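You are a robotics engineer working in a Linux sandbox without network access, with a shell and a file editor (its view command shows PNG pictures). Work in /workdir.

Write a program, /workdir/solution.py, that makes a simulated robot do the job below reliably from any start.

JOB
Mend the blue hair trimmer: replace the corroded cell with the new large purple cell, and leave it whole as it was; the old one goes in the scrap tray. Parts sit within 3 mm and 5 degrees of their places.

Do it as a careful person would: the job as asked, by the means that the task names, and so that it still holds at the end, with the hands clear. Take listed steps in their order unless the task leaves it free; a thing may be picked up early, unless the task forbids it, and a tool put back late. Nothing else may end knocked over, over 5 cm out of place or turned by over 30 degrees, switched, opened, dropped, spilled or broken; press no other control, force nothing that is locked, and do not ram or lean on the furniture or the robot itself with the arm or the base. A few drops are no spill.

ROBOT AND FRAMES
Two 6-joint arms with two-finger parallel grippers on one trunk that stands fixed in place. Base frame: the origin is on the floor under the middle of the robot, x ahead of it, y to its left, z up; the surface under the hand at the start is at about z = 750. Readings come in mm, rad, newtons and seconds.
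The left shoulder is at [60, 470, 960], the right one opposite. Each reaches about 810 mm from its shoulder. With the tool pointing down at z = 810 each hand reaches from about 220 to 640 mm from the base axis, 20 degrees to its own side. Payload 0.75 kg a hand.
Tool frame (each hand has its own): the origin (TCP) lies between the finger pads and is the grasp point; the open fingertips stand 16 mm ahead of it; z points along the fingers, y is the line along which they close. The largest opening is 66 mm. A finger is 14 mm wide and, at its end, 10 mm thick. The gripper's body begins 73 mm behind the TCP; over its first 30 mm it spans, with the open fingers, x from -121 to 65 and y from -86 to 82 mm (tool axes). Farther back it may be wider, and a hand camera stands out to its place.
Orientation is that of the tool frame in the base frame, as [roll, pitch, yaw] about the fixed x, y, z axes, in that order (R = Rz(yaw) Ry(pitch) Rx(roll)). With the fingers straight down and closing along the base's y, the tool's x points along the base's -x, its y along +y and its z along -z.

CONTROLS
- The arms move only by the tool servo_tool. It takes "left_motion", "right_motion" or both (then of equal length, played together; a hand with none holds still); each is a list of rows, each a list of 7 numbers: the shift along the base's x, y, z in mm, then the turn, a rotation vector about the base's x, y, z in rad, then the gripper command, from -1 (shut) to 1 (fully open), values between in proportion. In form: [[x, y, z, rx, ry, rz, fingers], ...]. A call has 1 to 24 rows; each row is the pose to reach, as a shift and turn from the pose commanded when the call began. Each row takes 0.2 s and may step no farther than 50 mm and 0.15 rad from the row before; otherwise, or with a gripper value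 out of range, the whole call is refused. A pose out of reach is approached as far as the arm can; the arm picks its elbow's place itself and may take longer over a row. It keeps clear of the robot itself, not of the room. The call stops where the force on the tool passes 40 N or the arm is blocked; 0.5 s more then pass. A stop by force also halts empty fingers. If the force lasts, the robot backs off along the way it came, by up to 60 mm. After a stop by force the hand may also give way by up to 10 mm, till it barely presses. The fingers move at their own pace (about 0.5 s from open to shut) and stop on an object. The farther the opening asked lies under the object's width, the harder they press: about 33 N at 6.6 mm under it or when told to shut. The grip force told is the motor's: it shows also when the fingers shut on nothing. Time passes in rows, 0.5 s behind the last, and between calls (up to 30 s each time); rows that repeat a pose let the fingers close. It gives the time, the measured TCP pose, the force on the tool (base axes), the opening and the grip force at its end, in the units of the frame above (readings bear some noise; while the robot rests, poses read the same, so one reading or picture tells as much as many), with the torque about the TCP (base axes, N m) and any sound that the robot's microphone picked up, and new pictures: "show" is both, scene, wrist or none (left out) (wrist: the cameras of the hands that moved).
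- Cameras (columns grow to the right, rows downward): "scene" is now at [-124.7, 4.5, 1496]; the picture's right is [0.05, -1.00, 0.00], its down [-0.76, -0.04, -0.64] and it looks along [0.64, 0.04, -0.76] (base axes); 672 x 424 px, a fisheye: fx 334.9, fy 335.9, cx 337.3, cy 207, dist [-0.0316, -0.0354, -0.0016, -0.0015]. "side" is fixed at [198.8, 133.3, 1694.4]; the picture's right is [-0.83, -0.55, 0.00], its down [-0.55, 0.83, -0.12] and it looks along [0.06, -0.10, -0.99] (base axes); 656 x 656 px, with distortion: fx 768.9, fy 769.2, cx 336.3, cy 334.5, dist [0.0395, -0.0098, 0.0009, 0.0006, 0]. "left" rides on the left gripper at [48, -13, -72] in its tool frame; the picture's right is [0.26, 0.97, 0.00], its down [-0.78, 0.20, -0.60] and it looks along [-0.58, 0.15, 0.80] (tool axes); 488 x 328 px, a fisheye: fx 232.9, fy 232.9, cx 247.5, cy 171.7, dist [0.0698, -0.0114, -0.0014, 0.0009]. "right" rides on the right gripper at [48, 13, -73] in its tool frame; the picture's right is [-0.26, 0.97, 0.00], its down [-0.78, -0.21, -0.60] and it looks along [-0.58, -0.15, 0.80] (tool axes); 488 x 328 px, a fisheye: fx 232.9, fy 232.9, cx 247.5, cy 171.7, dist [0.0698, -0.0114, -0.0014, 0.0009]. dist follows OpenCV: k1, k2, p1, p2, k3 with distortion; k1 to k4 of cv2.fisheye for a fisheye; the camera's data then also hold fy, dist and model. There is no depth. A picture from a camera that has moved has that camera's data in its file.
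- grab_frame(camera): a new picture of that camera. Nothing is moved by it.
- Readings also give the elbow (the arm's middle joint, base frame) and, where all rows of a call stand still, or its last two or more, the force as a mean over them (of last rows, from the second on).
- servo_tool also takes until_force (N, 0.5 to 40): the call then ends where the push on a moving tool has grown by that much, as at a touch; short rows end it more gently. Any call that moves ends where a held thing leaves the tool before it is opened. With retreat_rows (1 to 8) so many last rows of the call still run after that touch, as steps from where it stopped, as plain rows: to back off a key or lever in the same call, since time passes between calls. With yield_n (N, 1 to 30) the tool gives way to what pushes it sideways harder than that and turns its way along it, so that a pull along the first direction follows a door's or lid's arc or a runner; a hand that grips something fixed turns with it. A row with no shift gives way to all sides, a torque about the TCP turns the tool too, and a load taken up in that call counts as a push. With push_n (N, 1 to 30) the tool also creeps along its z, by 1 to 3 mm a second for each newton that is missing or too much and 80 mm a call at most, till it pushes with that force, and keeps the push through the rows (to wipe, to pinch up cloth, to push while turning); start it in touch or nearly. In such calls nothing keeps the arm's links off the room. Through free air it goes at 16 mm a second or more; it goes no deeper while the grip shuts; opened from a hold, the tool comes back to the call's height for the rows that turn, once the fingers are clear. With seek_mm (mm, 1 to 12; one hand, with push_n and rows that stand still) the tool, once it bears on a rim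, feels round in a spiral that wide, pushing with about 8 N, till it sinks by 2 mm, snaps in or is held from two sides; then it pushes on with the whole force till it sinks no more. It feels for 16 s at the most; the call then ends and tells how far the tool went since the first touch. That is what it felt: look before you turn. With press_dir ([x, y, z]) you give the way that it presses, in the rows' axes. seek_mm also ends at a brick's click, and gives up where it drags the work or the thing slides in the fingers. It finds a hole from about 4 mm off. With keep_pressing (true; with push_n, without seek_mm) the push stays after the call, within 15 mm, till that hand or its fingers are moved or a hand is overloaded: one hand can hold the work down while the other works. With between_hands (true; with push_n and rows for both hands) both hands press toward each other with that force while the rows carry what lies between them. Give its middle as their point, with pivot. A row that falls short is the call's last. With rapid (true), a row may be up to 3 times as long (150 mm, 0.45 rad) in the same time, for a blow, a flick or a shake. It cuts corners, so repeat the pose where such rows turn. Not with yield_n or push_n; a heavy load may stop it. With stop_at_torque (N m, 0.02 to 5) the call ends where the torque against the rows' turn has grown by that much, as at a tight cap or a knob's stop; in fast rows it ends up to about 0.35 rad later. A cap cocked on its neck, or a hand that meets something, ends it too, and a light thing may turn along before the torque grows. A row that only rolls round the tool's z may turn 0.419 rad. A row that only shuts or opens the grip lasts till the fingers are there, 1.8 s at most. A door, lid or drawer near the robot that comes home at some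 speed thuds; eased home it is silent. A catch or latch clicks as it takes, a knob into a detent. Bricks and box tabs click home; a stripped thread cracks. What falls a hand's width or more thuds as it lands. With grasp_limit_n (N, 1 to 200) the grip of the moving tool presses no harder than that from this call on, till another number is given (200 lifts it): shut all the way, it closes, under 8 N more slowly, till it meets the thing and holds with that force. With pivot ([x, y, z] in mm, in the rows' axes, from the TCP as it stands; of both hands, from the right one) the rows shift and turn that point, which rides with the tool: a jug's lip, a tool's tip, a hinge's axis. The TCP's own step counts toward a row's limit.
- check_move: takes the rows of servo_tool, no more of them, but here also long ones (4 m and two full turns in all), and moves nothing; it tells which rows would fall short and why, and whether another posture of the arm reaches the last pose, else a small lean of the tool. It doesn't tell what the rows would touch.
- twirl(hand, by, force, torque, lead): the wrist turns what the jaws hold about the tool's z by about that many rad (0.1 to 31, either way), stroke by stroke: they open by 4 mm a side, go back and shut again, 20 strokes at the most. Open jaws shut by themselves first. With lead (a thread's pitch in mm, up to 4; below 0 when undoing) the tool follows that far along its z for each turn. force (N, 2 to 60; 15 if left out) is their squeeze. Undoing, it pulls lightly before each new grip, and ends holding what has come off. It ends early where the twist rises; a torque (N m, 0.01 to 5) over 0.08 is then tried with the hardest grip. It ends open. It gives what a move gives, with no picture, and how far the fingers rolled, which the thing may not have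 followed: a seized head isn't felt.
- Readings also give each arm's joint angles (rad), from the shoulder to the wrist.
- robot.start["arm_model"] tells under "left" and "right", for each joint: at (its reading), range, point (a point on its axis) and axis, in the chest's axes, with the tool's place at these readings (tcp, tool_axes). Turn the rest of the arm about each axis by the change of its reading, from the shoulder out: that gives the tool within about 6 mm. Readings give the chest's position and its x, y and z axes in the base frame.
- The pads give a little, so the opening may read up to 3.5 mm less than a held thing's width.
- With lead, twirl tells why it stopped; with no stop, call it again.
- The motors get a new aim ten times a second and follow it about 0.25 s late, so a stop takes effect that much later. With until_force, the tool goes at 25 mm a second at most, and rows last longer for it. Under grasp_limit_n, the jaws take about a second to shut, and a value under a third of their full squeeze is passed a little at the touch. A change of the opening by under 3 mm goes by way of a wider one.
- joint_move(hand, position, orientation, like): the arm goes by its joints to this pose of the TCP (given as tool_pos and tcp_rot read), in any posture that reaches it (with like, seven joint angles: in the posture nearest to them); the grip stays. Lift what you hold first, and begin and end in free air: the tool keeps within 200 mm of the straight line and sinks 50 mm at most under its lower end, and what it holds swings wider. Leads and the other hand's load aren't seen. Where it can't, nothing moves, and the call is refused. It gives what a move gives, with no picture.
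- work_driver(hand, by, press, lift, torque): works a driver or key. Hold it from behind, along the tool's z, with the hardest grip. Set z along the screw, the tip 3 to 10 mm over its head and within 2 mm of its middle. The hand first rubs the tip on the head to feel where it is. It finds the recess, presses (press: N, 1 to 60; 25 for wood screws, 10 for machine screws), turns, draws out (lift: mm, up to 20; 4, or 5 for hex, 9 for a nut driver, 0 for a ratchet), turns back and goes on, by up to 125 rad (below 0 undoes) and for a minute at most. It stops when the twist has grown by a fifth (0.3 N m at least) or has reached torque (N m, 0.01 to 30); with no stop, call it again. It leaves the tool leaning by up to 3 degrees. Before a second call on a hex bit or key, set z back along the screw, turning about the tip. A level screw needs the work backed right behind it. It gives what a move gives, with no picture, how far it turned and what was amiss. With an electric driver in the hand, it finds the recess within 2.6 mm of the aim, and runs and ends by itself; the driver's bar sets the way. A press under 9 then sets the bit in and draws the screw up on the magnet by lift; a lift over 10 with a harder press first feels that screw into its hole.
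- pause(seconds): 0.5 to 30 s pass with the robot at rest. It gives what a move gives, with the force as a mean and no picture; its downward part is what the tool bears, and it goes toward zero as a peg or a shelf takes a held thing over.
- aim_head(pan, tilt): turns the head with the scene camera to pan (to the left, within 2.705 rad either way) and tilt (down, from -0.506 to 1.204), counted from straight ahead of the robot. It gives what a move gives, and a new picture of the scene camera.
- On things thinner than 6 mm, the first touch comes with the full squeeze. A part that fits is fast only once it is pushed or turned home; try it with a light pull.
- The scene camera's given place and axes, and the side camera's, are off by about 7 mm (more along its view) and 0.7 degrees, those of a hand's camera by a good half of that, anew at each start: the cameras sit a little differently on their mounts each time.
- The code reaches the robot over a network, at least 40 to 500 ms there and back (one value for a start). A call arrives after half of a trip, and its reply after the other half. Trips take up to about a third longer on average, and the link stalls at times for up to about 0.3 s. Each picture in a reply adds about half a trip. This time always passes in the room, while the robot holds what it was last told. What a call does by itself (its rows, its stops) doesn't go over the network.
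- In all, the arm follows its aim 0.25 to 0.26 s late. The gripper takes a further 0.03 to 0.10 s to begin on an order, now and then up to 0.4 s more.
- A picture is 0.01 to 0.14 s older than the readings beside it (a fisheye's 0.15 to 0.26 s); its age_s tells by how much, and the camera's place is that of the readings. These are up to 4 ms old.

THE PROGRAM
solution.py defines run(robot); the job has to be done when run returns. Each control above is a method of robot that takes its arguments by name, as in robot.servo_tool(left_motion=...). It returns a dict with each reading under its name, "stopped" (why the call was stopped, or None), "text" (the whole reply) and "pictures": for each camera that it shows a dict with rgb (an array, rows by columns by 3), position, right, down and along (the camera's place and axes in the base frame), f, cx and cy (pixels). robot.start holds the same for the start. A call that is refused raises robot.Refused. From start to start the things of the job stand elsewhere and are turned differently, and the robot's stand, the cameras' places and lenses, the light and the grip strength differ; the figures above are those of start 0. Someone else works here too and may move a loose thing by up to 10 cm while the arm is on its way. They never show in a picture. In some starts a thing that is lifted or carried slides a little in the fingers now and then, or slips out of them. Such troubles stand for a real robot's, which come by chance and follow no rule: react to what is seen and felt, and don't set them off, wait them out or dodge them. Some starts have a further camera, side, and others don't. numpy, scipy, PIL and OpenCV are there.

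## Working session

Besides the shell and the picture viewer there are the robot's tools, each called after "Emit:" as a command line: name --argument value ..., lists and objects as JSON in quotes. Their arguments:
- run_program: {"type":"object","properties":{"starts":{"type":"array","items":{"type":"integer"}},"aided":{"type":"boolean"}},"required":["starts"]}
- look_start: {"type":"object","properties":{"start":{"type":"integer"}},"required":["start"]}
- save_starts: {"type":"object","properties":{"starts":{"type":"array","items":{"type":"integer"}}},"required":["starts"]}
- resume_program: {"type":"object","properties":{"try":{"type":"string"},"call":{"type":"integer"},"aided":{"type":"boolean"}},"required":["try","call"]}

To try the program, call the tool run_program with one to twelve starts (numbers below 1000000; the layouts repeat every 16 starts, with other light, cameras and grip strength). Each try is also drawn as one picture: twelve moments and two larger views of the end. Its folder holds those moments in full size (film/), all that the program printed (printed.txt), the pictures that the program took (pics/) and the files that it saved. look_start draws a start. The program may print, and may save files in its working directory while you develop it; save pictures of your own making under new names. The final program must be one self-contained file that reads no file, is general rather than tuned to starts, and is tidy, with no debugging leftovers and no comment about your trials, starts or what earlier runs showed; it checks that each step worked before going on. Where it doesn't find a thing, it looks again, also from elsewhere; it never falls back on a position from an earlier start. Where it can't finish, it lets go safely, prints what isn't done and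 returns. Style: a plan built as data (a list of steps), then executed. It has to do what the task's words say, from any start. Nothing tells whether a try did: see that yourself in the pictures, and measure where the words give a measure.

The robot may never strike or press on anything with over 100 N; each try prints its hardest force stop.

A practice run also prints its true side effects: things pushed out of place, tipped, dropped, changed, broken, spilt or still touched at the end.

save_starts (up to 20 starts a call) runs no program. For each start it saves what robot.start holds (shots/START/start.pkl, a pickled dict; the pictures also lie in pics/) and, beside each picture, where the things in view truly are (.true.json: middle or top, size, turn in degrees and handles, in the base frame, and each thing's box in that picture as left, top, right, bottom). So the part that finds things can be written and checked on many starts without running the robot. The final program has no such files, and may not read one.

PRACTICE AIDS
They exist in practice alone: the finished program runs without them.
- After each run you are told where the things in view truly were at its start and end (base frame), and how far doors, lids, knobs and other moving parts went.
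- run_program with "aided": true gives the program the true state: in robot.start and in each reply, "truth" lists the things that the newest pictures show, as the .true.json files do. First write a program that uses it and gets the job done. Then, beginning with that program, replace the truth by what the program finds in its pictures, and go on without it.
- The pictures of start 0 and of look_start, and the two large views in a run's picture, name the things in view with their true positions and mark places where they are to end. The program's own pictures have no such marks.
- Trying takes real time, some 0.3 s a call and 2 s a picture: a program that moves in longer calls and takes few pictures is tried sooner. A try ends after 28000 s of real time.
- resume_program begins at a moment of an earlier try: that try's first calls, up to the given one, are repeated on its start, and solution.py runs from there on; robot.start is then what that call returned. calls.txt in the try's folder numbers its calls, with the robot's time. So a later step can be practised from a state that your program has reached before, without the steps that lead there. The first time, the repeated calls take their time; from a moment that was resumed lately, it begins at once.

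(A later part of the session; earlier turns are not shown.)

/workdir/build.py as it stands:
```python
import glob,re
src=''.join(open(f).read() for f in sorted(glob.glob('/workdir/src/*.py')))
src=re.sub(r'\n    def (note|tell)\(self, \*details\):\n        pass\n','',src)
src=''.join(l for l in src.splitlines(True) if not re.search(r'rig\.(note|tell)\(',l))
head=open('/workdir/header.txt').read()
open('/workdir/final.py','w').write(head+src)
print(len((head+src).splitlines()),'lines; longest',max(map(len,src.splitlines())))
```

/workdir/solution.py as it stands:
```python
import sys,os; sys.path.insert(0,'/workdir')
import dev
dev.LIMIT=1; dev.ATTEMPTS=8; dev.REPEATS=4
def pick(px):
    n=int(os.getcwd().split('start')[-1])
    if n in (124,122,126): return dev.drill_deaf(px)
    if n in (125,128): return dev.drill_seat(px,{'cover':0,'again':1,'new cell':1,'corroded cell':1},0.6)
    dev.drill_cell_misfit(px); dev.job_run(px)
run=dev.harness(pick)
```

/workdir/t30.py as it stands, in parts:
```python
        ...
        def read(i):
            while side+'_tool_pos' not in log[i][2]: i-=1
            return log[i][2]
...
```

```bash
cd /workdir; grep -h CHECK_SEAT runs/055*/out.txt | cut -c1-130; sed -n '/DEAF 197/,/STEP put_cover_on/p' runs/055_start122/out.txt | grep -v -E "see [lr] (loaded|empty) 0\.[6-9]|at grasp|gripped" | cut -c1-150 | head -110
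```

```text
[207] CHECK_SEAT new cell whole 0.00/0 inner 0.00/0 [0. 0. 0.] [0. 0. 0.]
[390] CHECK_SEAT new cell whole 0.69/239 inner 0.94/49 [-0.9 -0.1  0.3] [ 0.  -0.   0.1]
[603] CHECK_SEAT cover whole 0.96/150 inner 1.00/143 [ 0.1 -0.  -0.4] [-0.  -0.  -0.1]
[213] CHECK_SEAT new cell whole 0.85/316 inner 0.84/43 [-3.1 -1.1  5.9] [-0.  -0.2 -0.1]
[400] CHECK_SEAT cover whole 0.95/148 inner 1.00/144 [ 0.1 -0.  -0.6] [-0.  -0.  -0.1]
[121] CHECK_SEAT corroded cell whole 0.84/311 inner 0.80/40 [-2.4 -0.8  0.3] [0.  0.1 0.2]
[214] CHECK_SEAT new cell whole 0.83/305 inner 0.80/41 [-0.1 -0.1  5.4] [ 0.  -0.1  0.4]
[265] CHECK_SEAT cover whole 0.84/137 inner 0.99/146 [ 0.   0.  -0.1] [-0.   0.2 -0.1]
[404] CHECK_SEAT cover whole 0.89/143 inner 1.00/143 [ 0.1 -0.1 -0.7] [-0.  -0.1 -0. ]
[168] CHECK_SEAT new cell whole 0.84/301 inner 0.94/49 [-2.1 -0.1  5.1] [-0.   0.3  0.1]
[360] CHECK_SEAT cover whole 0.96/149 inner 1.00/138 [ 0.   0.  -0.3] [ 0.   0.1 -0.1]
[93] CHECK_SEAT cover whole 0.76/122 inner 0.87/122 [ 2.6  0.6 -5.3] [-0.  -1.7 -0.4]
[198] CHECK_SEAT corroded cell whole 0.76/274 inner 0.46/23 [ 1.5 -1.3  5.3] [-0. -0.  0.]
[294] CHECK_SEAT new cell whole 0.78/287 inner 0.55/27 [ 0.1 -1.7  5. ] [ 0.   0.1 -0. ]
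Trouble: DEAF 197
[197] press r t=351.7 e=[0. 0. 0.] [0. 0. 0.] F=[-0.8  0.3 14.4] w=16.5 m=0.26
[198] press r t=353.3 e=[0. 0. 0.] [0. 0. 0.] F=[-2.6  0.3 19.4] w=16.5 m=0.26
[207] CHECK_SEAT new cell whole 0.00/0 inner 0.00/0 [0. 0. 0.] [0. 0. 0.]
[209] see l new 0.00/0 at [328.9 -54.1 763. ] -102.1 d=[ 0. -0.  0.] [-0.  0. -0.] err=[11.6  4.5  9.3] [-2.7  4.4  5.1]
[215] see r new 0.49/23 at [ 400.2 -511.8  752. ] 113.4 d=[ -1.  -21.3  -7. ] [-0.1 -1.3 -6.6] err=[-3.7 -5.9 -0.6] [ 0.2 -1.4  2.9]
[221] see r new 0.44/24 at [ 401.8 -528.   787.2] 112.7 d=[  0.8 -15.6  28.2] [ 0.1  2.4 -7.3] err=[-3.7 -5.9 -0.6] [ 0.2 -1.4  2.9]
[224] see r new 0.47/24 at [ 431.8 -547.6  765.3] -25.6 d=[ 1.3 -0.2  6.3] [ 0.   2.8 -0.6] err=[-3.7 -5.9 -0.6] [ 0.2 -1.4  2.9]
[230] see r new 0.49/22 at [ 403.4 -491.8  749.3] 122.4 d=[ -1.2 -23.2  -9.7] [-0.1 -1.9 -7.6] err=[-3.7 -5.9 -0.6] [ 0.2 -1.4  2.9]
[233] see r new 0.44/22 at [ 441.  -516.9  770.9] -25.2 d=[ 7.1  3.2 11.9] [-0.   3.  -0.2] err=[-3.7 -5.9 -0.6] [ 0.2 -1.4  2.9]
[248] see r new 0.44/23 at [ 314.  -142.6  770.6] 83.0 d=[  2.4 -16.5  11.6] [-0.3 -4.7 -7. ] err=[-3.7 -5.9 -0.6] [ 0.2 -1.4  2.9]
[250] see r new 0.41/23 at [ 446.7 -151.4  782.1] 82.2 d=[  1.1 -16.7  23.1] [ 0.1  1.1 -7.8] err=[-3.7 -5.9 -0.6] [ 0.2 -1.4  2.9]
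[254] see r new 0.44/22 at [ 274.9 -350.5  758.3] -97.3 d=[  0.5 -22.6  -0.7] [-0.2 -3.4 -7.3] err=[-3.7 -5.9 -0.6] [ 0.2 -1.4  2.9]
[256] see r new 0.46/23 at [ 418.4 -360.3  759. ] -102.0 d=[ -0.4 -19.9   0. ] [-0.1 -1.9 -7. ] err=[-3.7 -5.9 -0.6] [ 0.2 -1.4  2.9]
[260] see r new 0.46/25 at [ 461.3 -327.7  774.9] 80.0 d=[ -0.2 -16.3  15.9] [  0.3   3.4 -10. ] err=[-3.7 -5.9 -0.6] [ 0.2 -1.4  2.9]
[262] see r new 0.92/46 at [ 518.  -305.1  785.5] 61.8 d=[ 32.  -24.1  26.5] [  1.    5.  -18.2] err=[-3.7 -5.9 -0.6] [ 0.2 -1.4  2.9]
[262] plan r wide cost 6.4 at [-2.2  0.  -4. ] axis [ 4.3 -0.  -9. ] roll 0 open 32 goal [438.   14.9] 22
[265] see r new 0.98/55 at [ 517.9 -295.2  775.8] 63.2 d=[ 9.4  4.8 -8.9] [ 0.  -4.9  1.5] err=[-3.7 -5.9 -0.6] [ 0.2 -1.4  2.9]
[268] see r new 0.91/68 at [ 518.3 -294.8  771.2] 63.1 d=[ 0.6 -0.2 -4.6] [ 0.  -5.2 -0. ] err=[-3.7 -5.9 -0.6] [ 0.2 -1.4  2.9]
[272] see r new 0.78/78 at [ 521.6 -294.1  771.9] 63.8 d=[ 2.1 -2.7  0.5] [0.  3.2 0.7] err=[-3.7 -5.9 -0.6] [ 0.2 -1.4  2.9]
[277] held r new 0.80/57 d=[-0.1 -0.5 -3.3] [ -0.  -11.5  -0.3] w=16.6
Trouble: the new cell can't be carried there
[278] plan r wide cost 7.0 at [-2.1  0.5 -0.3] axis [ 2.5  0.  -9.7] roll 0 open 32 goal [428.7  26.7] 74
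[280] held r new 0.88/61 d=[-0.5  0.4 -0.7] [ 0.  -2.9 -0.5] w=16.5
[281] lower 14 r t=593.9 e=[2.7 0.8 9.9] [ 0.1 -0.4  0. ] F=[ 7.1 -1.5  0.1] w=16.5 m=0.12
[282] lower 7 r t=595.0 e=[-0.8  1.   4.2] [-0.   0.1 -0.2] F=[-0.3 -0.2  0.4] w=16.3 m=0.10
[283] lower 3 r t=596.2 e=[-0.2  0.7  3.6] [-0.   0.4 -0.2] F=[-10.1   4.8   0. ] w=16.3 m=0.11
[284] lower -1 r t=597.3 e=[-1.4  1.5  3.2] [ 0.2  0.4 -0.1] F=[ 8.9 -4.5  7.1] w=16.3 m=0.10
[289] see r new 0.98/57 at [435.   27.6 763.7] 73.3 d=[ 2.6 -5.8  4.7] [-0.1 -1.7 -0.8] err=[-3.7 -5.9 -0.6] [ 0.2 -1.4  2.9]
[292] plan r wide cost 4.2 at [-4.8  0.  -4. ] axis [ 2.5 -0.  -9.7] roll 0 open 32 goal [328.9 -54.1] -102
[294] see r new 0.92/55 at [429.1  27.  760.2] 74.6 d=[-0.1  0.8  1.2] [0.  2.7 0.7] err=[-7.3 -6.5 -4.6] [ 0.1 -0.5  3.4]
[297] see r new 0.86/68 at [429.7  26.8 758.1] 73.2 d=[-0.2  0.4 -0.9] [ 0.  -2.4 -0.6] err=[-9.  -6.3 -5.1] [-0.2 -2.1  3.1]
[303] see r new 0.73/73 at [432.   29.3 758.8] 74.0 d=[ 3.  -1.1 -0.2] [-0.  -0.8  0.2] err=[-8.3 -5.9 -4.1] [-0.7 -1.6  3.3]
Trouble: the fingers don't get round the new cell
[317] see l new 0.80/49 at [449.4  41.9 769.5] 75.6 d=[ 19.7 -14.2  10.5] [0.  0.4 1.8] err=[11.6  4.5  9.3] [-2.7  4.4  5.1]
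[319] see l new 0.86/68 at [445.2  36.9 760.1] 74.8 d=[-2.5 -0.2  1.1] [ 0.   0.7 -0.7] err=[8.7 2.2 1. ] [-2.9  5.   5. ]
[326] dragged l t=673.6 e=[-4.9  3.5 -0.3] [-0.6 -0.2 -2.2] F=[-5.8 -3.4 17.4] w=0.0 m=0.33
Trouble: there was no room for the fingers round the new cell
[337] see l new 0.98/53 at [446.8  55.5 761.6] 74.7 d=[-3.1  3.5  2.6] [0.2 3.1 0. ] err=[9.1 3.8 0.3] [-3.4  5.1  4.6]
[337] plan l wide cost 4.6 at [-8.  0. -4.] axis [  0.   0. -10.] roll 0 open 32 goal [328.9 -54.1] -102
[340] see l new 0.87/55 at [451.6  55.3 763.5] 75.0 d=[ 1.1 -4.6  4.5] [-0.  -0.5  0.3] err=[9.1 3.8 0.3] [-3.4  5.1  4.6]
[343] see l new 0.81/69 at [447.5  54.  758.4] 74.0 d=[-1.4 -0.1 -0.6] [ 0.  -1.  -0.8] err=[ 5.9  4.1 -4. ] [-3.5  5.5  4.4]
[351] see l new 0.75/82 at [448.5  54.7 760.6] 74.0 d=[-0.1 -0.9  1.6] [ 0.  -1.5 -0.7] err=[ 6.3  5.8 -3.4] [-4.6  5.8  4.7]
[361] held l new 0.87/71 d=[-0.8  0.3 -2.6] [ 0.  -1.1  0.8] w=16.7
[365] see l empty 0.37/59 at [352.   14.6 746.1] -95.2 d=[-19.7   8.3  -3.9] [1.5 0.7 6.8] err=[ 5.6  6.1 -4.3] [-5.   5.3  5. ]
[369] held l new 0.87/71 d=[ 0.2 -0.4  0.4] [-0.  -0.9 -0.4] w=16.7
[376] lower 12 l t=773.6 e=[ 1.2 -2.  13.7] [-0.3 -0.   0.1] F=[-8.6 -6.6 -2.3] w=16.7 m=0.20
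[377] lower 9 l t=774.7 e=[3.7 1.3 2.6] [ 0.5 -0.5 -0. ] F=[ 8.1  5.  -1.4] w=16.7 m=0.19
[378] lower 6 l t=775.9 e=[3.3 1.  2.5] [ 0.5 -0.4 -0. ] F=[ 7.   4.9 -1.1] w=16.7 m=0.19
[379] lower 3 l t=777.0 e=[ 2.6  0.1 -0.4] [ 0.3 -0.5  0.1] F=[ 5.9  4.1 -1. ] w=16.7 m=0.18
[380] lower 0 l t=778.2 e=[ 0.6 -1.2 -0.4] [-0.1  0.1  0.2] F=[ 0.8 -0.2 -0.8] w=16.7 m=0.18
[381] press l t=779.7 e=[0. 0. 0.] [0. 0. 0.] F=[ 0.3  0.2 -0.3] w=16.7 m=0.17
[382] press l t=781.2 e=[0. 0. 0.] [0. 0. 0.] F=[-1.4 -0.7  0.5] w=16.7 m=0.16
[383] press l t=782.9 e=[0. 0. 0.] [0. 0. 0.] F=[-1.8 -2.4  3. ] w=16.7 m=0.15
[390] CHECK_SEAT new cell whole 0.69/239 inner 0.94/49 [-0.9 -0.1  0.3] [ 0.  -0.   0.1]
Trouble: the trimmer lies elsewhere
[408] press r t=848.2 e=[0. 0. 0.] [0. 0. 0.] F=[-0.2  0.8 16.3] w=0.2 m=0.26
[409] press r t=849.8 e=[0. 0. 0.] [0. 0. 0.] F=[-2.3 -0.1 21.8] w=0.2 m=0.26
[410] press r t=851.3 e=[0. 0. 0.] [0. 0. 0.] F=[-4.8  1.1 27.4] w=0.2 m=0.27
[441] pull 5 r t=936.8 e=[ 0.7 -1.3  3.4] [-0.1 -0.2 -0.1] F=[-8.4 -0.1 -7.9] w=16.6 m=0.05
[442] !! t=938.0 ['heard: pop']
[442] pull 10 r t=938.0 e=[-0.1 -0.8 10.1] [-0.1  0.1  0. ] F=[-0.4 -0.  -4.3] w=16.6 m=0.06
[443] pull 16 r t=939.2 e=[-0.1  0.4 17.1] [-0.1  0.2  0. ] F=[-0.3 -0.6 -4. ] w=16.6 m=0.06
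[444] pull 24 r t=940.4 e=[-0.   0.4 25.2] [-0.1  0.3  0. ] F=[-0.8  0.1 -4.1] w=16.6 m=0.06
[445] pull 45.0 r t=942.0 e=[ 0.2  0.7 46.3] [0.1 0.2 0.1] F=[ 0.   0.9 -3.4] w=16.6 m=0.05
[453] held r new 0.94/63 d=[-2.2  0.6  2.3] [-0.   3.8 -0.6] w=16.6
[453] plan r wide cost 1.8 at [-6.6 -0.7 -8.7] axis [-1.8 -0.  -9.8] roll 0.0 open 19 goal [393.9  -2. ] -98
[455] held r new 0.92/59 d=[ 0.4 -0.2 -1.1] [ 0.  -1.4  0.2] w=16.6
[456] lower 14 r t=960.9 e=[ 1.8 -0.9 12.7] [-0.1 -0.5 -0.4] F=[-0.8  1.2  0.7] w=16.6 m=0.29
[457] lower 7 r t=962.0 e=[-1.5 -0.1  8.7] [ 0.2  0.4 -0.1] F=[ 1.3 -0.9  0.8] w=16.6 m=0.28
[458] lower 3 r t=963.2 e=[-0.7 -0.3  3.1] [-0.   0.2 -0.1] F=[ 3.1 -2.5  1.3] w=16.6 m=0.27
[459] lower -1 r t=964.3 e=[-1.1 -0.2  1.3] [-0.   0.2 -0.1] F=[ 4.7 -3.1  3.8] w=16.6 m=0.27
[460] lower -5 r t=965.5 e=[-3.1  0.9  1. ] [ 0.2  0.9 -0.1] F=[ 4.4 -2.7  6.6] w=16.6 m=0.27
[465] see r new 1.00/59 at [394.5   1.8 758.2] -97.5 d=[-3.8  0.2 -0.8] [0.  0.4 0. ] err=[ 7.8 -9.5 -0.2] [ 0.5 -0.8  1.9]
Trouble: the new cell doesn't snap in
[470] plan r wide cost 6.7 at [-8.  0. -4.] axis [-2.5  0.  -9.7] roll 0 open 32 goal [291.7 -45.9] -107
[472] see r new 1.00/59 at [393.9   0.1 757.9] -97.7 d=[-0.  -0.3 -1.1] [-0.   0.2 -0.1] err=[  7.5 -11.1   0.3] [ 0.4 -0.8  1.9]
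[475] see r new 0.91/74 at [394.5   0.  759.6] -98.3 d=[-0.1  0.3  0.6] [ 0.   0.9 -0.7] err=[  7.7 -11.1   0.9] [ 0.4 -0.9  1.9]
[482] see r new 0.81/86 at [394.7   0.2 760.1] -98.0 d=[-0.3  0.4  1.1] [-0.   1.9 -0.2] err=[  7.5 -11.    0.7] [ 0.3 -1.   2. ]
[488] held r new 0.92/58 d=[ 0.3  0.4 -0.1] [-0.   1.8 -0.1] w=16.4
[493] held r new 0.94/59 d=[-0.4  0.1  1. ] [-0.   1.3 -0.5] w=16.4
[498] lower 12 r t=1021.5 e=[-0.6 -0.7 12.7] [-0.3  0.2 -0.4] F=[-1.  -1.2  1.3] w=16.4 m=0.03
[499] lower 9 r t=1022.7 e=[ 0.9 -0.   8.5] [-0.  -0.1 -0. ] F=[ 0.8 -1.5  1.8] w=16.4 m=0.04
[500] lower 6 r t=1023.9 e=[1.  0.5 6.7] [-0.  -0.2 -0. ] F=[ 4.1 -0.8  4.1] w=16.4 m=0.04
[501] lower 3 r t=1025.0 e=[0.7 0.7 3.7] [-0.  -0.2 -0. ] F=[ 4.8 -1.1  4.6] w=16.4 m=0.04
[502] lower 0 r t=1026.1 e=[-0.6  1.3  2.7] [ 0.   0.1 -0.1] F=[ 4.  -1.3  7.5] w=16.4 m=0.04
[503] !! t=1027.7 ['heard: snap']
[503] press r t=1027.7 e=[0. 0. 0.] [0. 0. 0.] F=[ 1.2  0.4 11.6] w=16.4 m=0.04
[504] press r t=1029.2 e=[0. 0. 0.] [0. 0. 0.] F=[-0.4 -0.4 15.4] w=16.4 m=0.04
STEP put_cover_on log 509 t 1035.9
```

```bash
cd /workdir && cp -r src bak/src_$(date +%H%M) && awk 'length>119 {print FILENAME": "FNR}' src/*.py; python build.py && wc -l final.py && grep -n -i -E "truth|debug|TODO|trial|start [0-9]|run [0-9]|imwrite|open\(|pickle|note\(|tell\(" final.py | head -30; python -m pyflakes final.py 2>/dev/null | head
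```

```text
1936 lines; longest 119
1936 final.py
```

```bash
cd /workdir && cat src/j_job.py
```

```text
# ---------------------------------------------------------------- the job

HEAD_AIMS = [(0.1, 0.95), (0.55, 0.9), (-0.45, 0.9)]
ATTEMPTS = 16  # at one step
REPEATS = 6  # of one and the same trouble


class Part(Thing):
    """A thing that has a seat in the trimmer."""

    def __init__(self, belief, name, shape, fitting, seated):
        super().__init__(belief, name, shape)
        self.fitting, self.seated = fitting, seated


class Job:
    def __init__(self, robot):
        self.rig = Rig(robot)
        self.hands = self.left, self.right = self.rig.hands
        belief = self.rig.belief
        self.trimmer = Thing(belief, "trimmer", CLOSED)
        self.tray = Thing(belief, "scrap tray", scrap_tray())
        self.cover = Part(belief, "cover", COVER, COVER_FITTING, True)
        self.old_cell = Part(belief, "corroded cell", loose_cell("pink"), CELL_FITTING, True)
        self.new_cell = Part(belief, "new cell", loose_cell("purple"), CELL_FITTING, False)
        self.things = [self.trimmer, self.tray, self.cover, self.old_cell, self.new_cell]
        self.head_error = np.zeros(3)
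        self.bare = self.home = None

    # ---- finding things

    def head_view(self, pan, tilt):
        self.park()
        self.rig.call("aim_head", pan=pan, tilt=tilt)
        view = self.rig.picture("scene")
        view.pose = shifted(view.pose, self.head_error)
        return view

    def viewpoints(self):
        """Pictures of the bench from the head, then from the hands held high over it."""
        for pan, tilt in HEAD_AIMS:
            yield self.head_view(pan, tilt)
        for hand, outward in zip(self.hands, (1, -1)):
            for x, y in ((300, 120), (300, 340), (450, 300), (420, 160)):
                self.work_with(hand).hover(tool_pose((x, y * outward, BENCH_Z + 190), 0, 0.3))
                yield hand.look()

    def look_at(self, thing):
        """Hold a hand's camera close above a thing; gives the hand, or None if neither gets there."""
        place = (*transform(thing.pose, thing.shape.middle)[:2], BENCH_Z + 105 + 20 * thing.askew)
        options = [(hand, tool_pose(place, yaw_of(thing.pose) + heading, lean), 0.15 * abs(math.sin(heading)))
                   for hand in self.hands for heading in np.radians([0, 90, 180, 270]) for lean in (0.3, 0.6)]
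        hand, tool, _ = max(options, key=lambda option: min(option[0].margin(option[1]), 0.3)
                            - apart(option[0].pose, option[1])[0] / 5000 - option[2])
        if hand.margin(tool) < 0:
            return None
        self.work_with(hand).hover(tool)
        return hand

    def examine(self, thing):
        """Look at a thing from close above; False if it isn't there."""
        hand = self.look_at(thing)
        if not hand or not thing.askew or thing.shape.colour != "blue":
            return bool(hand) and hand.find(thing)
        for frame in self.likely_places(hand.look(), thing, within(150, thing.pose[:3, 3]))[:1]:
            thing.put(frame)
            return (self.look_at(thing) or hand).study(thing)
        return False

    def likely_places(self, view, thing, region=True):
        """Where a picture shows a thing's colours within reach, on the open bench rather than in the clutter."""
        reach = within(700, self.left.kinematics.shoulder) | within(700, self.right.kinematics.shoulder)
        region = region & reach & (cv2.blur(np.float32(self.bare), (81, 81)) > 0.25)
        return [frame for frame, _ in sightings(view, thing.shape, region, 3)]

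    def hunt(self, thing, views):
        """Follow up what the pictures show of a thing, until a hand's camera has it."""
        last = thing.pose
        region = thing.shape.colour != "black" or within(200, last[:3, 3])
        for view in views:
            for frame in self.likely_places(view, thing, region):
                thing.put(frame)
                if self.examine(thing):
                    return
        thing.pose, thing.lost = last, True
        raise Failure(f"the {thing.name} is nowhere to be seen")

    def need(self, *things):
        """Find those of the things that have been lost, and see how they lie."""
        for thing in things:
            if thing.lost:
                thing.askew |= isinstance(thing, Part)
                if thing.shape is UPTURNED:
                    thing.shape = COVER
                if thing.pose is None or not self.examine(thing):
                    self.hunt(thing, self.viewpoints())
                if thing.askew:
                    self.see_how_it_lies(thing)

    def see_how_it_lies(self, thing):
        """A fallen thing may lie flat on the bench, in its seat, or askew on something; the cover on its back, too."""
        if thing is self.cover and thing.pose[2, 2] < 0:
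            thing.shape = UPTURNED
            thing.put(thing.pose @ UPTURN, 5)
        gaps = self.room(thing).free[footprint(thing)]
        if gaps.size and gaps.mean() > 0 and tilt_of(thing.shape, thing.pose) < (0.35 if gaps.min() > 0 else 0.13):
            thing.askew = False
            thing.put(thing.pose, 5)
        elif self.at_seat(thing):
            self.check_seat(thing)

    def at_seat(self, thing):
        """Whether a part lies along the trimmer, about at its seat."""
        if not isinstance(thing, Part) or thing.shape is UPTURNED:
            return False
        miss = inverse(self.trimmer.pose @ thing.fitting.seat) @ thing.pose
        return norm(miss[:2, 3]) < 18 and abs(miss[0, 0]) > 0.95

    def check_seat(self, part):
        """Look whether a part lies in its seat. If so it counts as seated, since it may be fast there."""
        hand = self.look_at(self.trimmer)
        if hand:
            view = hand.look()
            whole = hand.match(view, part.fitting.fitted, self.trimmer.pose)
            inner = best_fit(view, part.shape.edges, whole.seen @ part.fitting.seat, (5, 1, 1, 0.001, 0.02, 0.01),
                             lattice((8, 0, 0), (2, 1, 1)))
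            self.rig.note(hand, view, part, inner, whole)
            if whole.share > 0.55 and inner.share > 0.3 and not miscoloured(view, part.shape, inner.seen):
                self.seat(part)

    def seat(self, part):
        part.seated, part.pose, self.trimmer.shape = True, None, part.fitting.fitted
        part.askew = part.lost = False
        self.trimmer.put(self.trimmer.pose, 5)

    def room(self, without=None):
        things = [thing for thing in self.things if thing is not without and thing.pose is not None]
        return Room(self.bare, things, self.rig.taken, self.rig.snags)

    def spots(self, thing, near):
        return list(self.room(thing).spots(thing.shape, near, None if thing is self.trimmer else self.trimmer))

    # ---- moving things

    def park(self):
        for hand in self.hands:
            hand.park()

    def work_with(self, hand):
        """Get the other hand out of the way."""
        self.hands[hand is self.left].park()
        return hand

    def fingertips_on(self, thing, point):
        """The best hand, and its pose in a thing's frame, for coming down on a point with the shut fingertips."""
        touches = [Grasp(fingertips_at((0, 0, 0), heading, lean), 0, 0, cost) for heading, lean, cost in LEANS]
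        place = pose(transform(thing.pose, point), rotation(UP * yaw_of(thing.pose)))
        cost, hand, _, tool = min(ways_to_take(self.hands, place, touches, self.room(thing)), key=lambda way: way[0])
        if cost == math.inf:
            thing.lost = True
            raise Failure(f"no hand gets at the {thing.name}")
        return self.work_with(hand), inverse(thing.pose) @ tool

    def drag_clear(self, thing):
        """Make room for the fingers round a thing. A cell is drawn lengthwise, so that it doesn't roll."""
        outline, free = transform(thing.pose, thing.shape.hull), self.room(thing).free
        ways = [length * rotation(UP * (yaw_of(thing.pose) + turn))[:, 0] for length in (20, 35, 50, 70, 90)
                for turn in np.radians(range(0, 360, 180 if thing.shape.round else 30))]
        way = max(ways, key=lambda way: min(at_points(free, outline + way).min(), 25) - norm(way) / 10)
        point = (0, 0, 9) if thing.shape.round else (24, 0, 14 if thing.shape is UPTURNED else 27)
        hand, touch = self.fingertips_on(thing, point)
        hand.shove(thing, touch, way, DRAG_FORCE)

    def topple(self, cover):
        """Push the upper edge of a steeply leaning cover away from what it leans on, so that it comes to lie flat."""
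        outward = -np.sign(cover.pose[2, 1]) * rotation(UP * yaw_of(cover.pose))[:, 1]
        middle, top = transform(cover.pose, COVER.middle), transform(cover.pose, COVER.hull)[:, 2].max()
        start = np.r_[(middle - 42 * outward)[:2], max(top - 11, BENCH_Z + 30)]
        hand, touch = self.fingertips_on(cover, transform(inverse(cover.pose), start))
        hand.shove(cover, touch, 48 * outward, 0)

    def turn_over(self, cover):
        """Turn over a cover that lies on its back; if there is no room for that, take it elsewhere first."""
        room = self.room(cover)

        def awkwardness(frame):
            return min(cost for cost, *_ in ways_to_take(self.hands, frame, OVERTURNING_GRASPS, room))

        if cover.askew or awkwardness(cover.pose) > 3:
            self.move(cover, COVER_GRASPS, self.spots(cover, cover.pose)[::3], lambda spot: 5 * awkwardness(spot))
        if cover.shape is UPTURNED and not cover.askew:
            overturned = cover.pose @ pose(2 * COVER.middle, TOOL_DOWN)
            self.move(cover, OVERTURNING_GRASPS, self.spots(cover, overturned)[::3])

    def pick_up_for(self, thing, grasps, goals, extra=lambda goal: 0.0):
        """Pick a thing up so that it can be put at one of the goals; if no hand can do both, hand it on."""
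        room = self.room(thing)

        def transfer_from(frame, extra=lambda goal: 0.0):
            usable = [grasp for grasp in grasps if thing.askew or thing.shape.round or not grasp.roll]
            return cheapest_transfer(ways_to_take(self.hands, frame, usable, room), goals, room, extra)

        transfer = transfer_from(thing.pose, extra)
        if transfer.hand is None and len(goals) < 20:
            self.move(thing, grasps, self.spots(thing, goals[0][1])[::7], lambda spot: transfer_from(spot).cost)
            transfer = transfer_from(thing.pose)
        if transfer.hand is None:
            thing.lost = True
            self.rig.taken.clear()
            raise Failure(f"no hand can move the {thing.name} as is needed")
        if blocks(thing.pose @ transfer.grasp.aim, transfer.grasp.opening, room) and not self.at_seat(thing):
            self.drag_clear(thing)
            raise Failure(f"there was no room for the fingers round the {thing.name}")
        self.rig.tell(transfer.hand, "plan", transfer)
        self.work_with(transfer.hand).take(thing, transfer.grasp)
        if self.rig.snapped and self.at_seat(thing):
            self.seat(thing)
            raise Failure(f"the {thing.name} has snapped into its seat")
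        transfer.hand.lift(thing, transfer.grasp)
        return transfer

    def move(self, thing, grasps, goals, extra=lambda goal: 0.0):
        transfer = self.pick_up_for(thing, grasps, goals, extra)
        transfer.hand.put_down(transfer.goal)
        self.need(thing)

    def lay_aside(self, part):
        """See that a part, unless it sits in the trimmer, lies level and the right way up, clear of the trimmer."""
        for _ in range(REPEATS):
            self.need(part)
            if part.seated:
                return
            if part is self.cover and abs(part.pose[2, 1]) > 0.55:
                self.topple(part)
            elif part.shape is UPTURNED:
                self.turn_over(part)
            elif part.askew or (footprint(part, 23) & footprint(self.trimmer)).any():
                self.move(part, part.fitting.grasps, self.spots(part, part.pose)[::3])
            else:
                return
        raise Failure(f"the {part.name} won't lie flat")

    def set_aside(self, hand):
        """Put what a hand holds on a free part of the bench or, if it gets to none, straight down."""
        place = hand.pose @ hand.held
        transfer = cheapest_transfer(way_held(hand), self.spots(hand.load, place), self.room())
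        if transfer.hand:
            self.rig.tell(hand, "plan", transfer)
            hand.put_down(transfer.goal)
        else:
            hand.put_down(flat_pose(*place[:2, 3], yaw_of(place), hand.load.shape.rest_z), askew=True)

    def bring_within_reach(self):
        """Lay the trimmer where both hands can work on it, unless it lies so already."""
        room = self.room(self.trimmer)
        grasps = [(self.left, NOSE_HOLD), (self.right, COVER_PULL), (self.left, SIDE_HOLD), (self.right, CELL_PULL)]

        def awkwardness(frame, least_margin=0.08):
            total = 0.0
            for hand, grasp in grasps if self.cover.seated else grasps[2:]:
                if total < math.inf:
                    tool = frame @ grasp.frame
                    total += strain(hand, tool, least_margin) + crowding(tool, grasp.opening, room)
            return total

        if self.trimmer.askew or awkwardness(self.trimmer.pose, 0.04) > 25:
            self.move(self.trimmer, TRIMMER_GRASPS, self.spots(self.trimmer, self.trimmer.pose), awkwardness)

    def pull_off(self, part):
        """The left hand holds the trimmer down; the right one pulls a part off it and keeps it."""
        fitting = part.fitting
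        self.bring_within_reach()
        self.work_with(self.left).take(self.trimmer, fitting.hold)
        self.left.press(fitting.hold_force)
        self.right.take(self.trimmer, fitting.pull)
        start, held_at = self.right.pose, self.left.pose
        self.right.adopt(part, fitting.pull._replace(frame=inverse(fitting.seat) @ fitting.pull.frame))
        part.seated, self.trimmer.shape = False, fitting.bare
        for height in (5, 10, 16, 24, CARRY_HEIGHT):
            self.right.line(raised(start, height), step=8)
            self.rig.tell(self.right, f"pull {height}", start)
        parting = (self.right.pose - start)[2, 3] - (self.left.pose - held_at)[2, 3]
        if parting < 20 or self.left.width < fitting.hold.width - 6:
            self.right.line(start, step=8)
            self.right.load = None
            self.seat(part)
            raise Failure(f"the {part.name} doesn't come off")
        self.rig.snapped = False
        self.left.let_go()
        self.left.park()
        self.right.confirm_load()

    def fetch(self, part, goals):
        """Get a part into a hand, off the trimmer or from where it lies. `goals` gives where it may go."""
        self.rig.snapped = part.seated
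        if not part.seated:
            return self.pick_up_for(part, part.fitting.grasps, goals())
        self.pull_off(part)
        transfer = cheapest_transfer(way_held(self.right), goals(), self.room())
        if transfer.hand is None:
            raise Failure(f"the right hand can't take the {part.name} where it has to go")
        self.rig.tell(self.right, "plan", transfer)
        return transfer

    def sight_seat(self, hand, part, sure):
        """See past a held part, from both sides, where the trimmer lies."""
        seat = part.fitting.seat
        lookouts = [shifted(seat, np.multiply(part.fitting.lookout, (1, side, 1))) for side in (1, -1)]
        lookouts.sort(key=lambda place: apart(self.trimmer.pose @ place, hand.pose)[0])
        hand.carry(raised(self.trimmer.pose @ seat, CARRY_HEIGHT))
        return hand.sight(self.trimmer, lookouts, sure)

    def offer(self, hand, part, aside):
        """Let a held part down onto its seat, aimed a little aside, and press it; False if it stays high."""
        seat = part.fitting.seat
        hand.carry(raised(self.trimmer.pose @ seat, 24))
        hand.confirm_load()
        aim = self.trimmer.pose @ shifted(seat, aside)
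        hand.line(raised(aim @ inverse(hand.held), 18))
        hand.settle(raised(aim @ inverse(hand.held), 16))
        if hand.lower(aim, (12, 9, 6, 3, 0), 6) > 9:
            return False
        hand.push_home(PUSH_FORCE)
        return True

    def set_in(self, part):
        """Carry a loose part to its seat, press it in and let go.

        If it stays high, it is offered a little along the trimmer; if it doesn't snap, a little across. A trimmer
        that is gone after the part was down on it hangs on the part, and is set back with it.
        """
        fitting, self.rig.snapped = part.fitting, False
        self.bring_within_reach()
        hand = self.pick_up_for(part, fitting.grasps, [(0, self.trimmer.pose @ fitting.seat)]).hand
        along, across, aside, down = [1.5, -1.5], list(fitting.shifts), (0, 0, 0), False
        while True:
            if not self.sight_seat(hand, part, sure=not down):
                across, aside = [], (0, 0, 0)
            down = self.offer(hand, part, aside)
            if down and (self.rig.snapped or not across):
                break
            hand.relax()
            hand.line(raised(hand.pose, 25), step=8)
            if not down and not along:
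                raise Failure(f"the {part.name} doesn't go down into its seat")
            aside = (0, across.pop(0), 0) if down else (along.pop(0), 0, 0)
        part.askew = part.lost = True
        part.put(self.trimmer.pose @ fitting.seat)
        hand.let_go(fitting.clearance)
        if self.rig.snapped:
            self.seat(part)
            hand.track(self.trimmer, 50)
        else:
            self.check_seat(part)

    def press_home(self, part):
        """Press on a part that lies in its seat with the shut fingertips."""
        hand, touch = self.fingertips_on(self.trimmer, transform(part.fitting.seat, part.fitting.press_point))
        hand.approach(self.trimmer, touch, 0)
        hand.push_home(PUSH_FORCE + 4)
        hand.let_go(part.fitting.clearance)

    def take_off(self, part):
        """See that a part is off the trimmer and lies aside."""
        self.lay_aside(part)
        if part.seated:
            self.need(self.trimmer)
            self.pull_off(part)
            self.set_aside(self.right)
            self.lay_aside(part)

    def install(self, part):
        """Fit a part. If it isn't heard to snap in, it is taken off again for a new attempt."""
        self.lay_aside(part)
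        self.need(self.trimmer)
        if not part.seated:
            self.set_in(part)
            self.need(part)
        if part.seated and not self.rig.snapped:
            self.press_home(part)
        if not (part.seated and self.rig.snapped):
            self.take_off(part)
            raise Failure(f"the {part.name} doesn't snap in")

    # ---- steps

    def survey(self):
        view = self.head_view(*HEAD_AIMS[0])
        self.bare = bare_bench(view)
        self.hunt(self.trimmer, itertools.chain([view], self.viewpoints()))
        for frame, _ in sightings(view, CLOSED, within(50, self.trimmer.pose[:3, 3]), 1):
            if apart(frame, self.trimmer.pose)[0] < 35:
                self.head_error += self.trimmer.pose[:3, 3] - frame[:3, 3]
                view.pose = shifted(view.pose, self.trimmer.pose[:3, 3] - frame[:3, 3])
        self.bare = bare_bench(view)
        for thing in (self.new_cell, self.tray):
            seen = self.likely_places(view, thing)
            if seen:
                thing.put(seen[0])
            else:
                self.hunt(thing, self.viewpoints())
        for thing in (self.trimmer, self.new_cell, self.tray):
            self.bare |= footprint(thing, 15)
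        self.home = self.trimmer.pose

    def take_cover_off(self):
        self.take_off(self.cover)

    def scrapped(self):
        if self.old_cell.pose is None:
            return False
        ends = transform(inverse(self.tray.pose) @ self.old_cell.pose, [(-30, 0, 0), (30, 0, 0)])
        return covered(ends, -58, 58, 46).all() and ends[:, 2].mean() < 26

    def scrap_old_cell(self):
        self.need(self.old_cell, self.tray, self.trimmer)
        if self.scrapped():
            return
        self.take_cover_off()
        places = [(abs(math.sin(yaw)) * 3, flat_pose(0, 0, yaw, 13)) for yaw in np.radians(range(0, 360, 20))]
        transfer = self.fetch(self.old_cell, lambda: [(cost, self.tray.pose @ place) for cost, place in places])
        place = inverse(self.tray.pose) @ transfer.goal
        transfer.hand.sight(self.tray, [raised(place, CARRY_HEIGHT + 10)])
        transfer.hand.put_down(self.tray.pose @ place, askew=True)
        self.need(self.old_cell)
        if not self.scrapped():
            raise Failure("the corroded cell missed the scrap tray")

    def fit_new_cell(self):
        self.install(self.new_cell)

    def put_cover_on(self):
        self.install(self.cover)

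    def put_trimmer_back(self):
        self.need(self.trimmer)
        distance, turn = apart(self.home, self.trimmer.pose)
        if distance > 20 or turn > 0.17 or self.trimmer.askew:
            self.move(self.trimmer, TRIMMER_GRASPS, [(0, self.home)])

    # ---- trouble

    def clear_hands(self):
        """Set down what is still held, let go and park."""
        for hand in self.hands:
            if hand.load and hand.width < EMPTY_WIDTH:
                thing, place = hand.load, hand.pose @ hand.held
                thing.askew = thing.lost = True
                thing.put(flat_pose(*place[:2, 3], yaw_of(place), thing.shape.rest_z + 6))
                hand.load = None
            if not hand.load and not hand.parked:
                hand.let_go(CELL_FITTING.clearance)
                hand.park()
        for hand in self.hands:
            if hand.load:
                hand.relax()
                hand.rise()
                self.set_aside(hand)
        self.park()

    def attempt(self, step):
        """Do a step, recovering from trouble and trying again; False if it can't be done."""
        troubles = []
        while len(troubles) < ATTEMPTS and all(troubles.count(trouble) < REPEATS for trouble in troubles):
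            try:
                if troubles:
                    self.clear_hands()
                step(self)
                return True
            except (Failure, self.rig.robot.Refused) as failure:
                print(f"Trouble: {failure}")
                troubles.append(str(failure))
        return False


PLAN = [
    ("find the trimmer, the new cell and the scrap tray", Job.survey),
    ("take the cover off", Job.take_cover_off),
    ("put the corroded cell in the scrap tray", Job.scrap_old_cell),
    ("fit the new cell", Job.fit_new_cell),
    ("put the cover back on", Job.put_cover_on),
    ("put the trimmer back where it lay", Job.put_trimmer_back),
    ("take the hands clear", Job.park),
]


def run(robot):
    job = Job(robot)
    for index, (name, step) in enumerate(PLAN):
        if not job.attempt(step):
            job.attempt(Job.clear_hands)
            print("Not done: " + "; ".join(name for name, _ in PLAN[index:]))
            return
    print("Done: the trimmer has its new cell and is closed; the corroded cell is in the scrap tray.")
```

```bash
cd /workdir && cp final.py solution.py && cp final.py bak/final_0350.py && python -c "
import ast,sys
src=open('solution.py').read(); ast.parse(src); print('ok', len(src))" && head -40 solution.py && df -h /workdir | tail -1
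```

```text
ok 90024
"""Replace the corroded cell of the blue hair trimmer with the new purple one.

The head camera tells roughly where things lie. The hands' cameras then fit edge models to them, which
also corrects the arms' readings. The job is the list PLAN at the end of this file.
"""
import itertools
import math
from collections import namedtuple

import cv2
import numpy as np
from scipy import linalg, ndimage, optimize
from scipy.interpolate import CubicSpline
from scipy.spatial.transform import Rotation

# ---------------------------------------------------------------- geometry

BENCH_Z = 750.0
UP = np.array([0.0, 0.0, 1.0])
TOOL_DOWN = np.diag([-1.0, 1.0, -1.0])
FINGERTIPS = np.array([3.7, 0.0, 16.4])


class Failure(Exception):
    """A step can't be done."""


class Hindered(Failure):
    """An arm didn't get to where it was sent."""


def rotation(vector):
    return Rotation.from_rotvec(np.asarray(vector, float)).as_matrix()


def rotation_vector(matrix):
    return Rotation.from_matrix(matrix).as_rotvec()


def wrap(angle):
/dev/vda        252G  8.9G   73G  11% /
```

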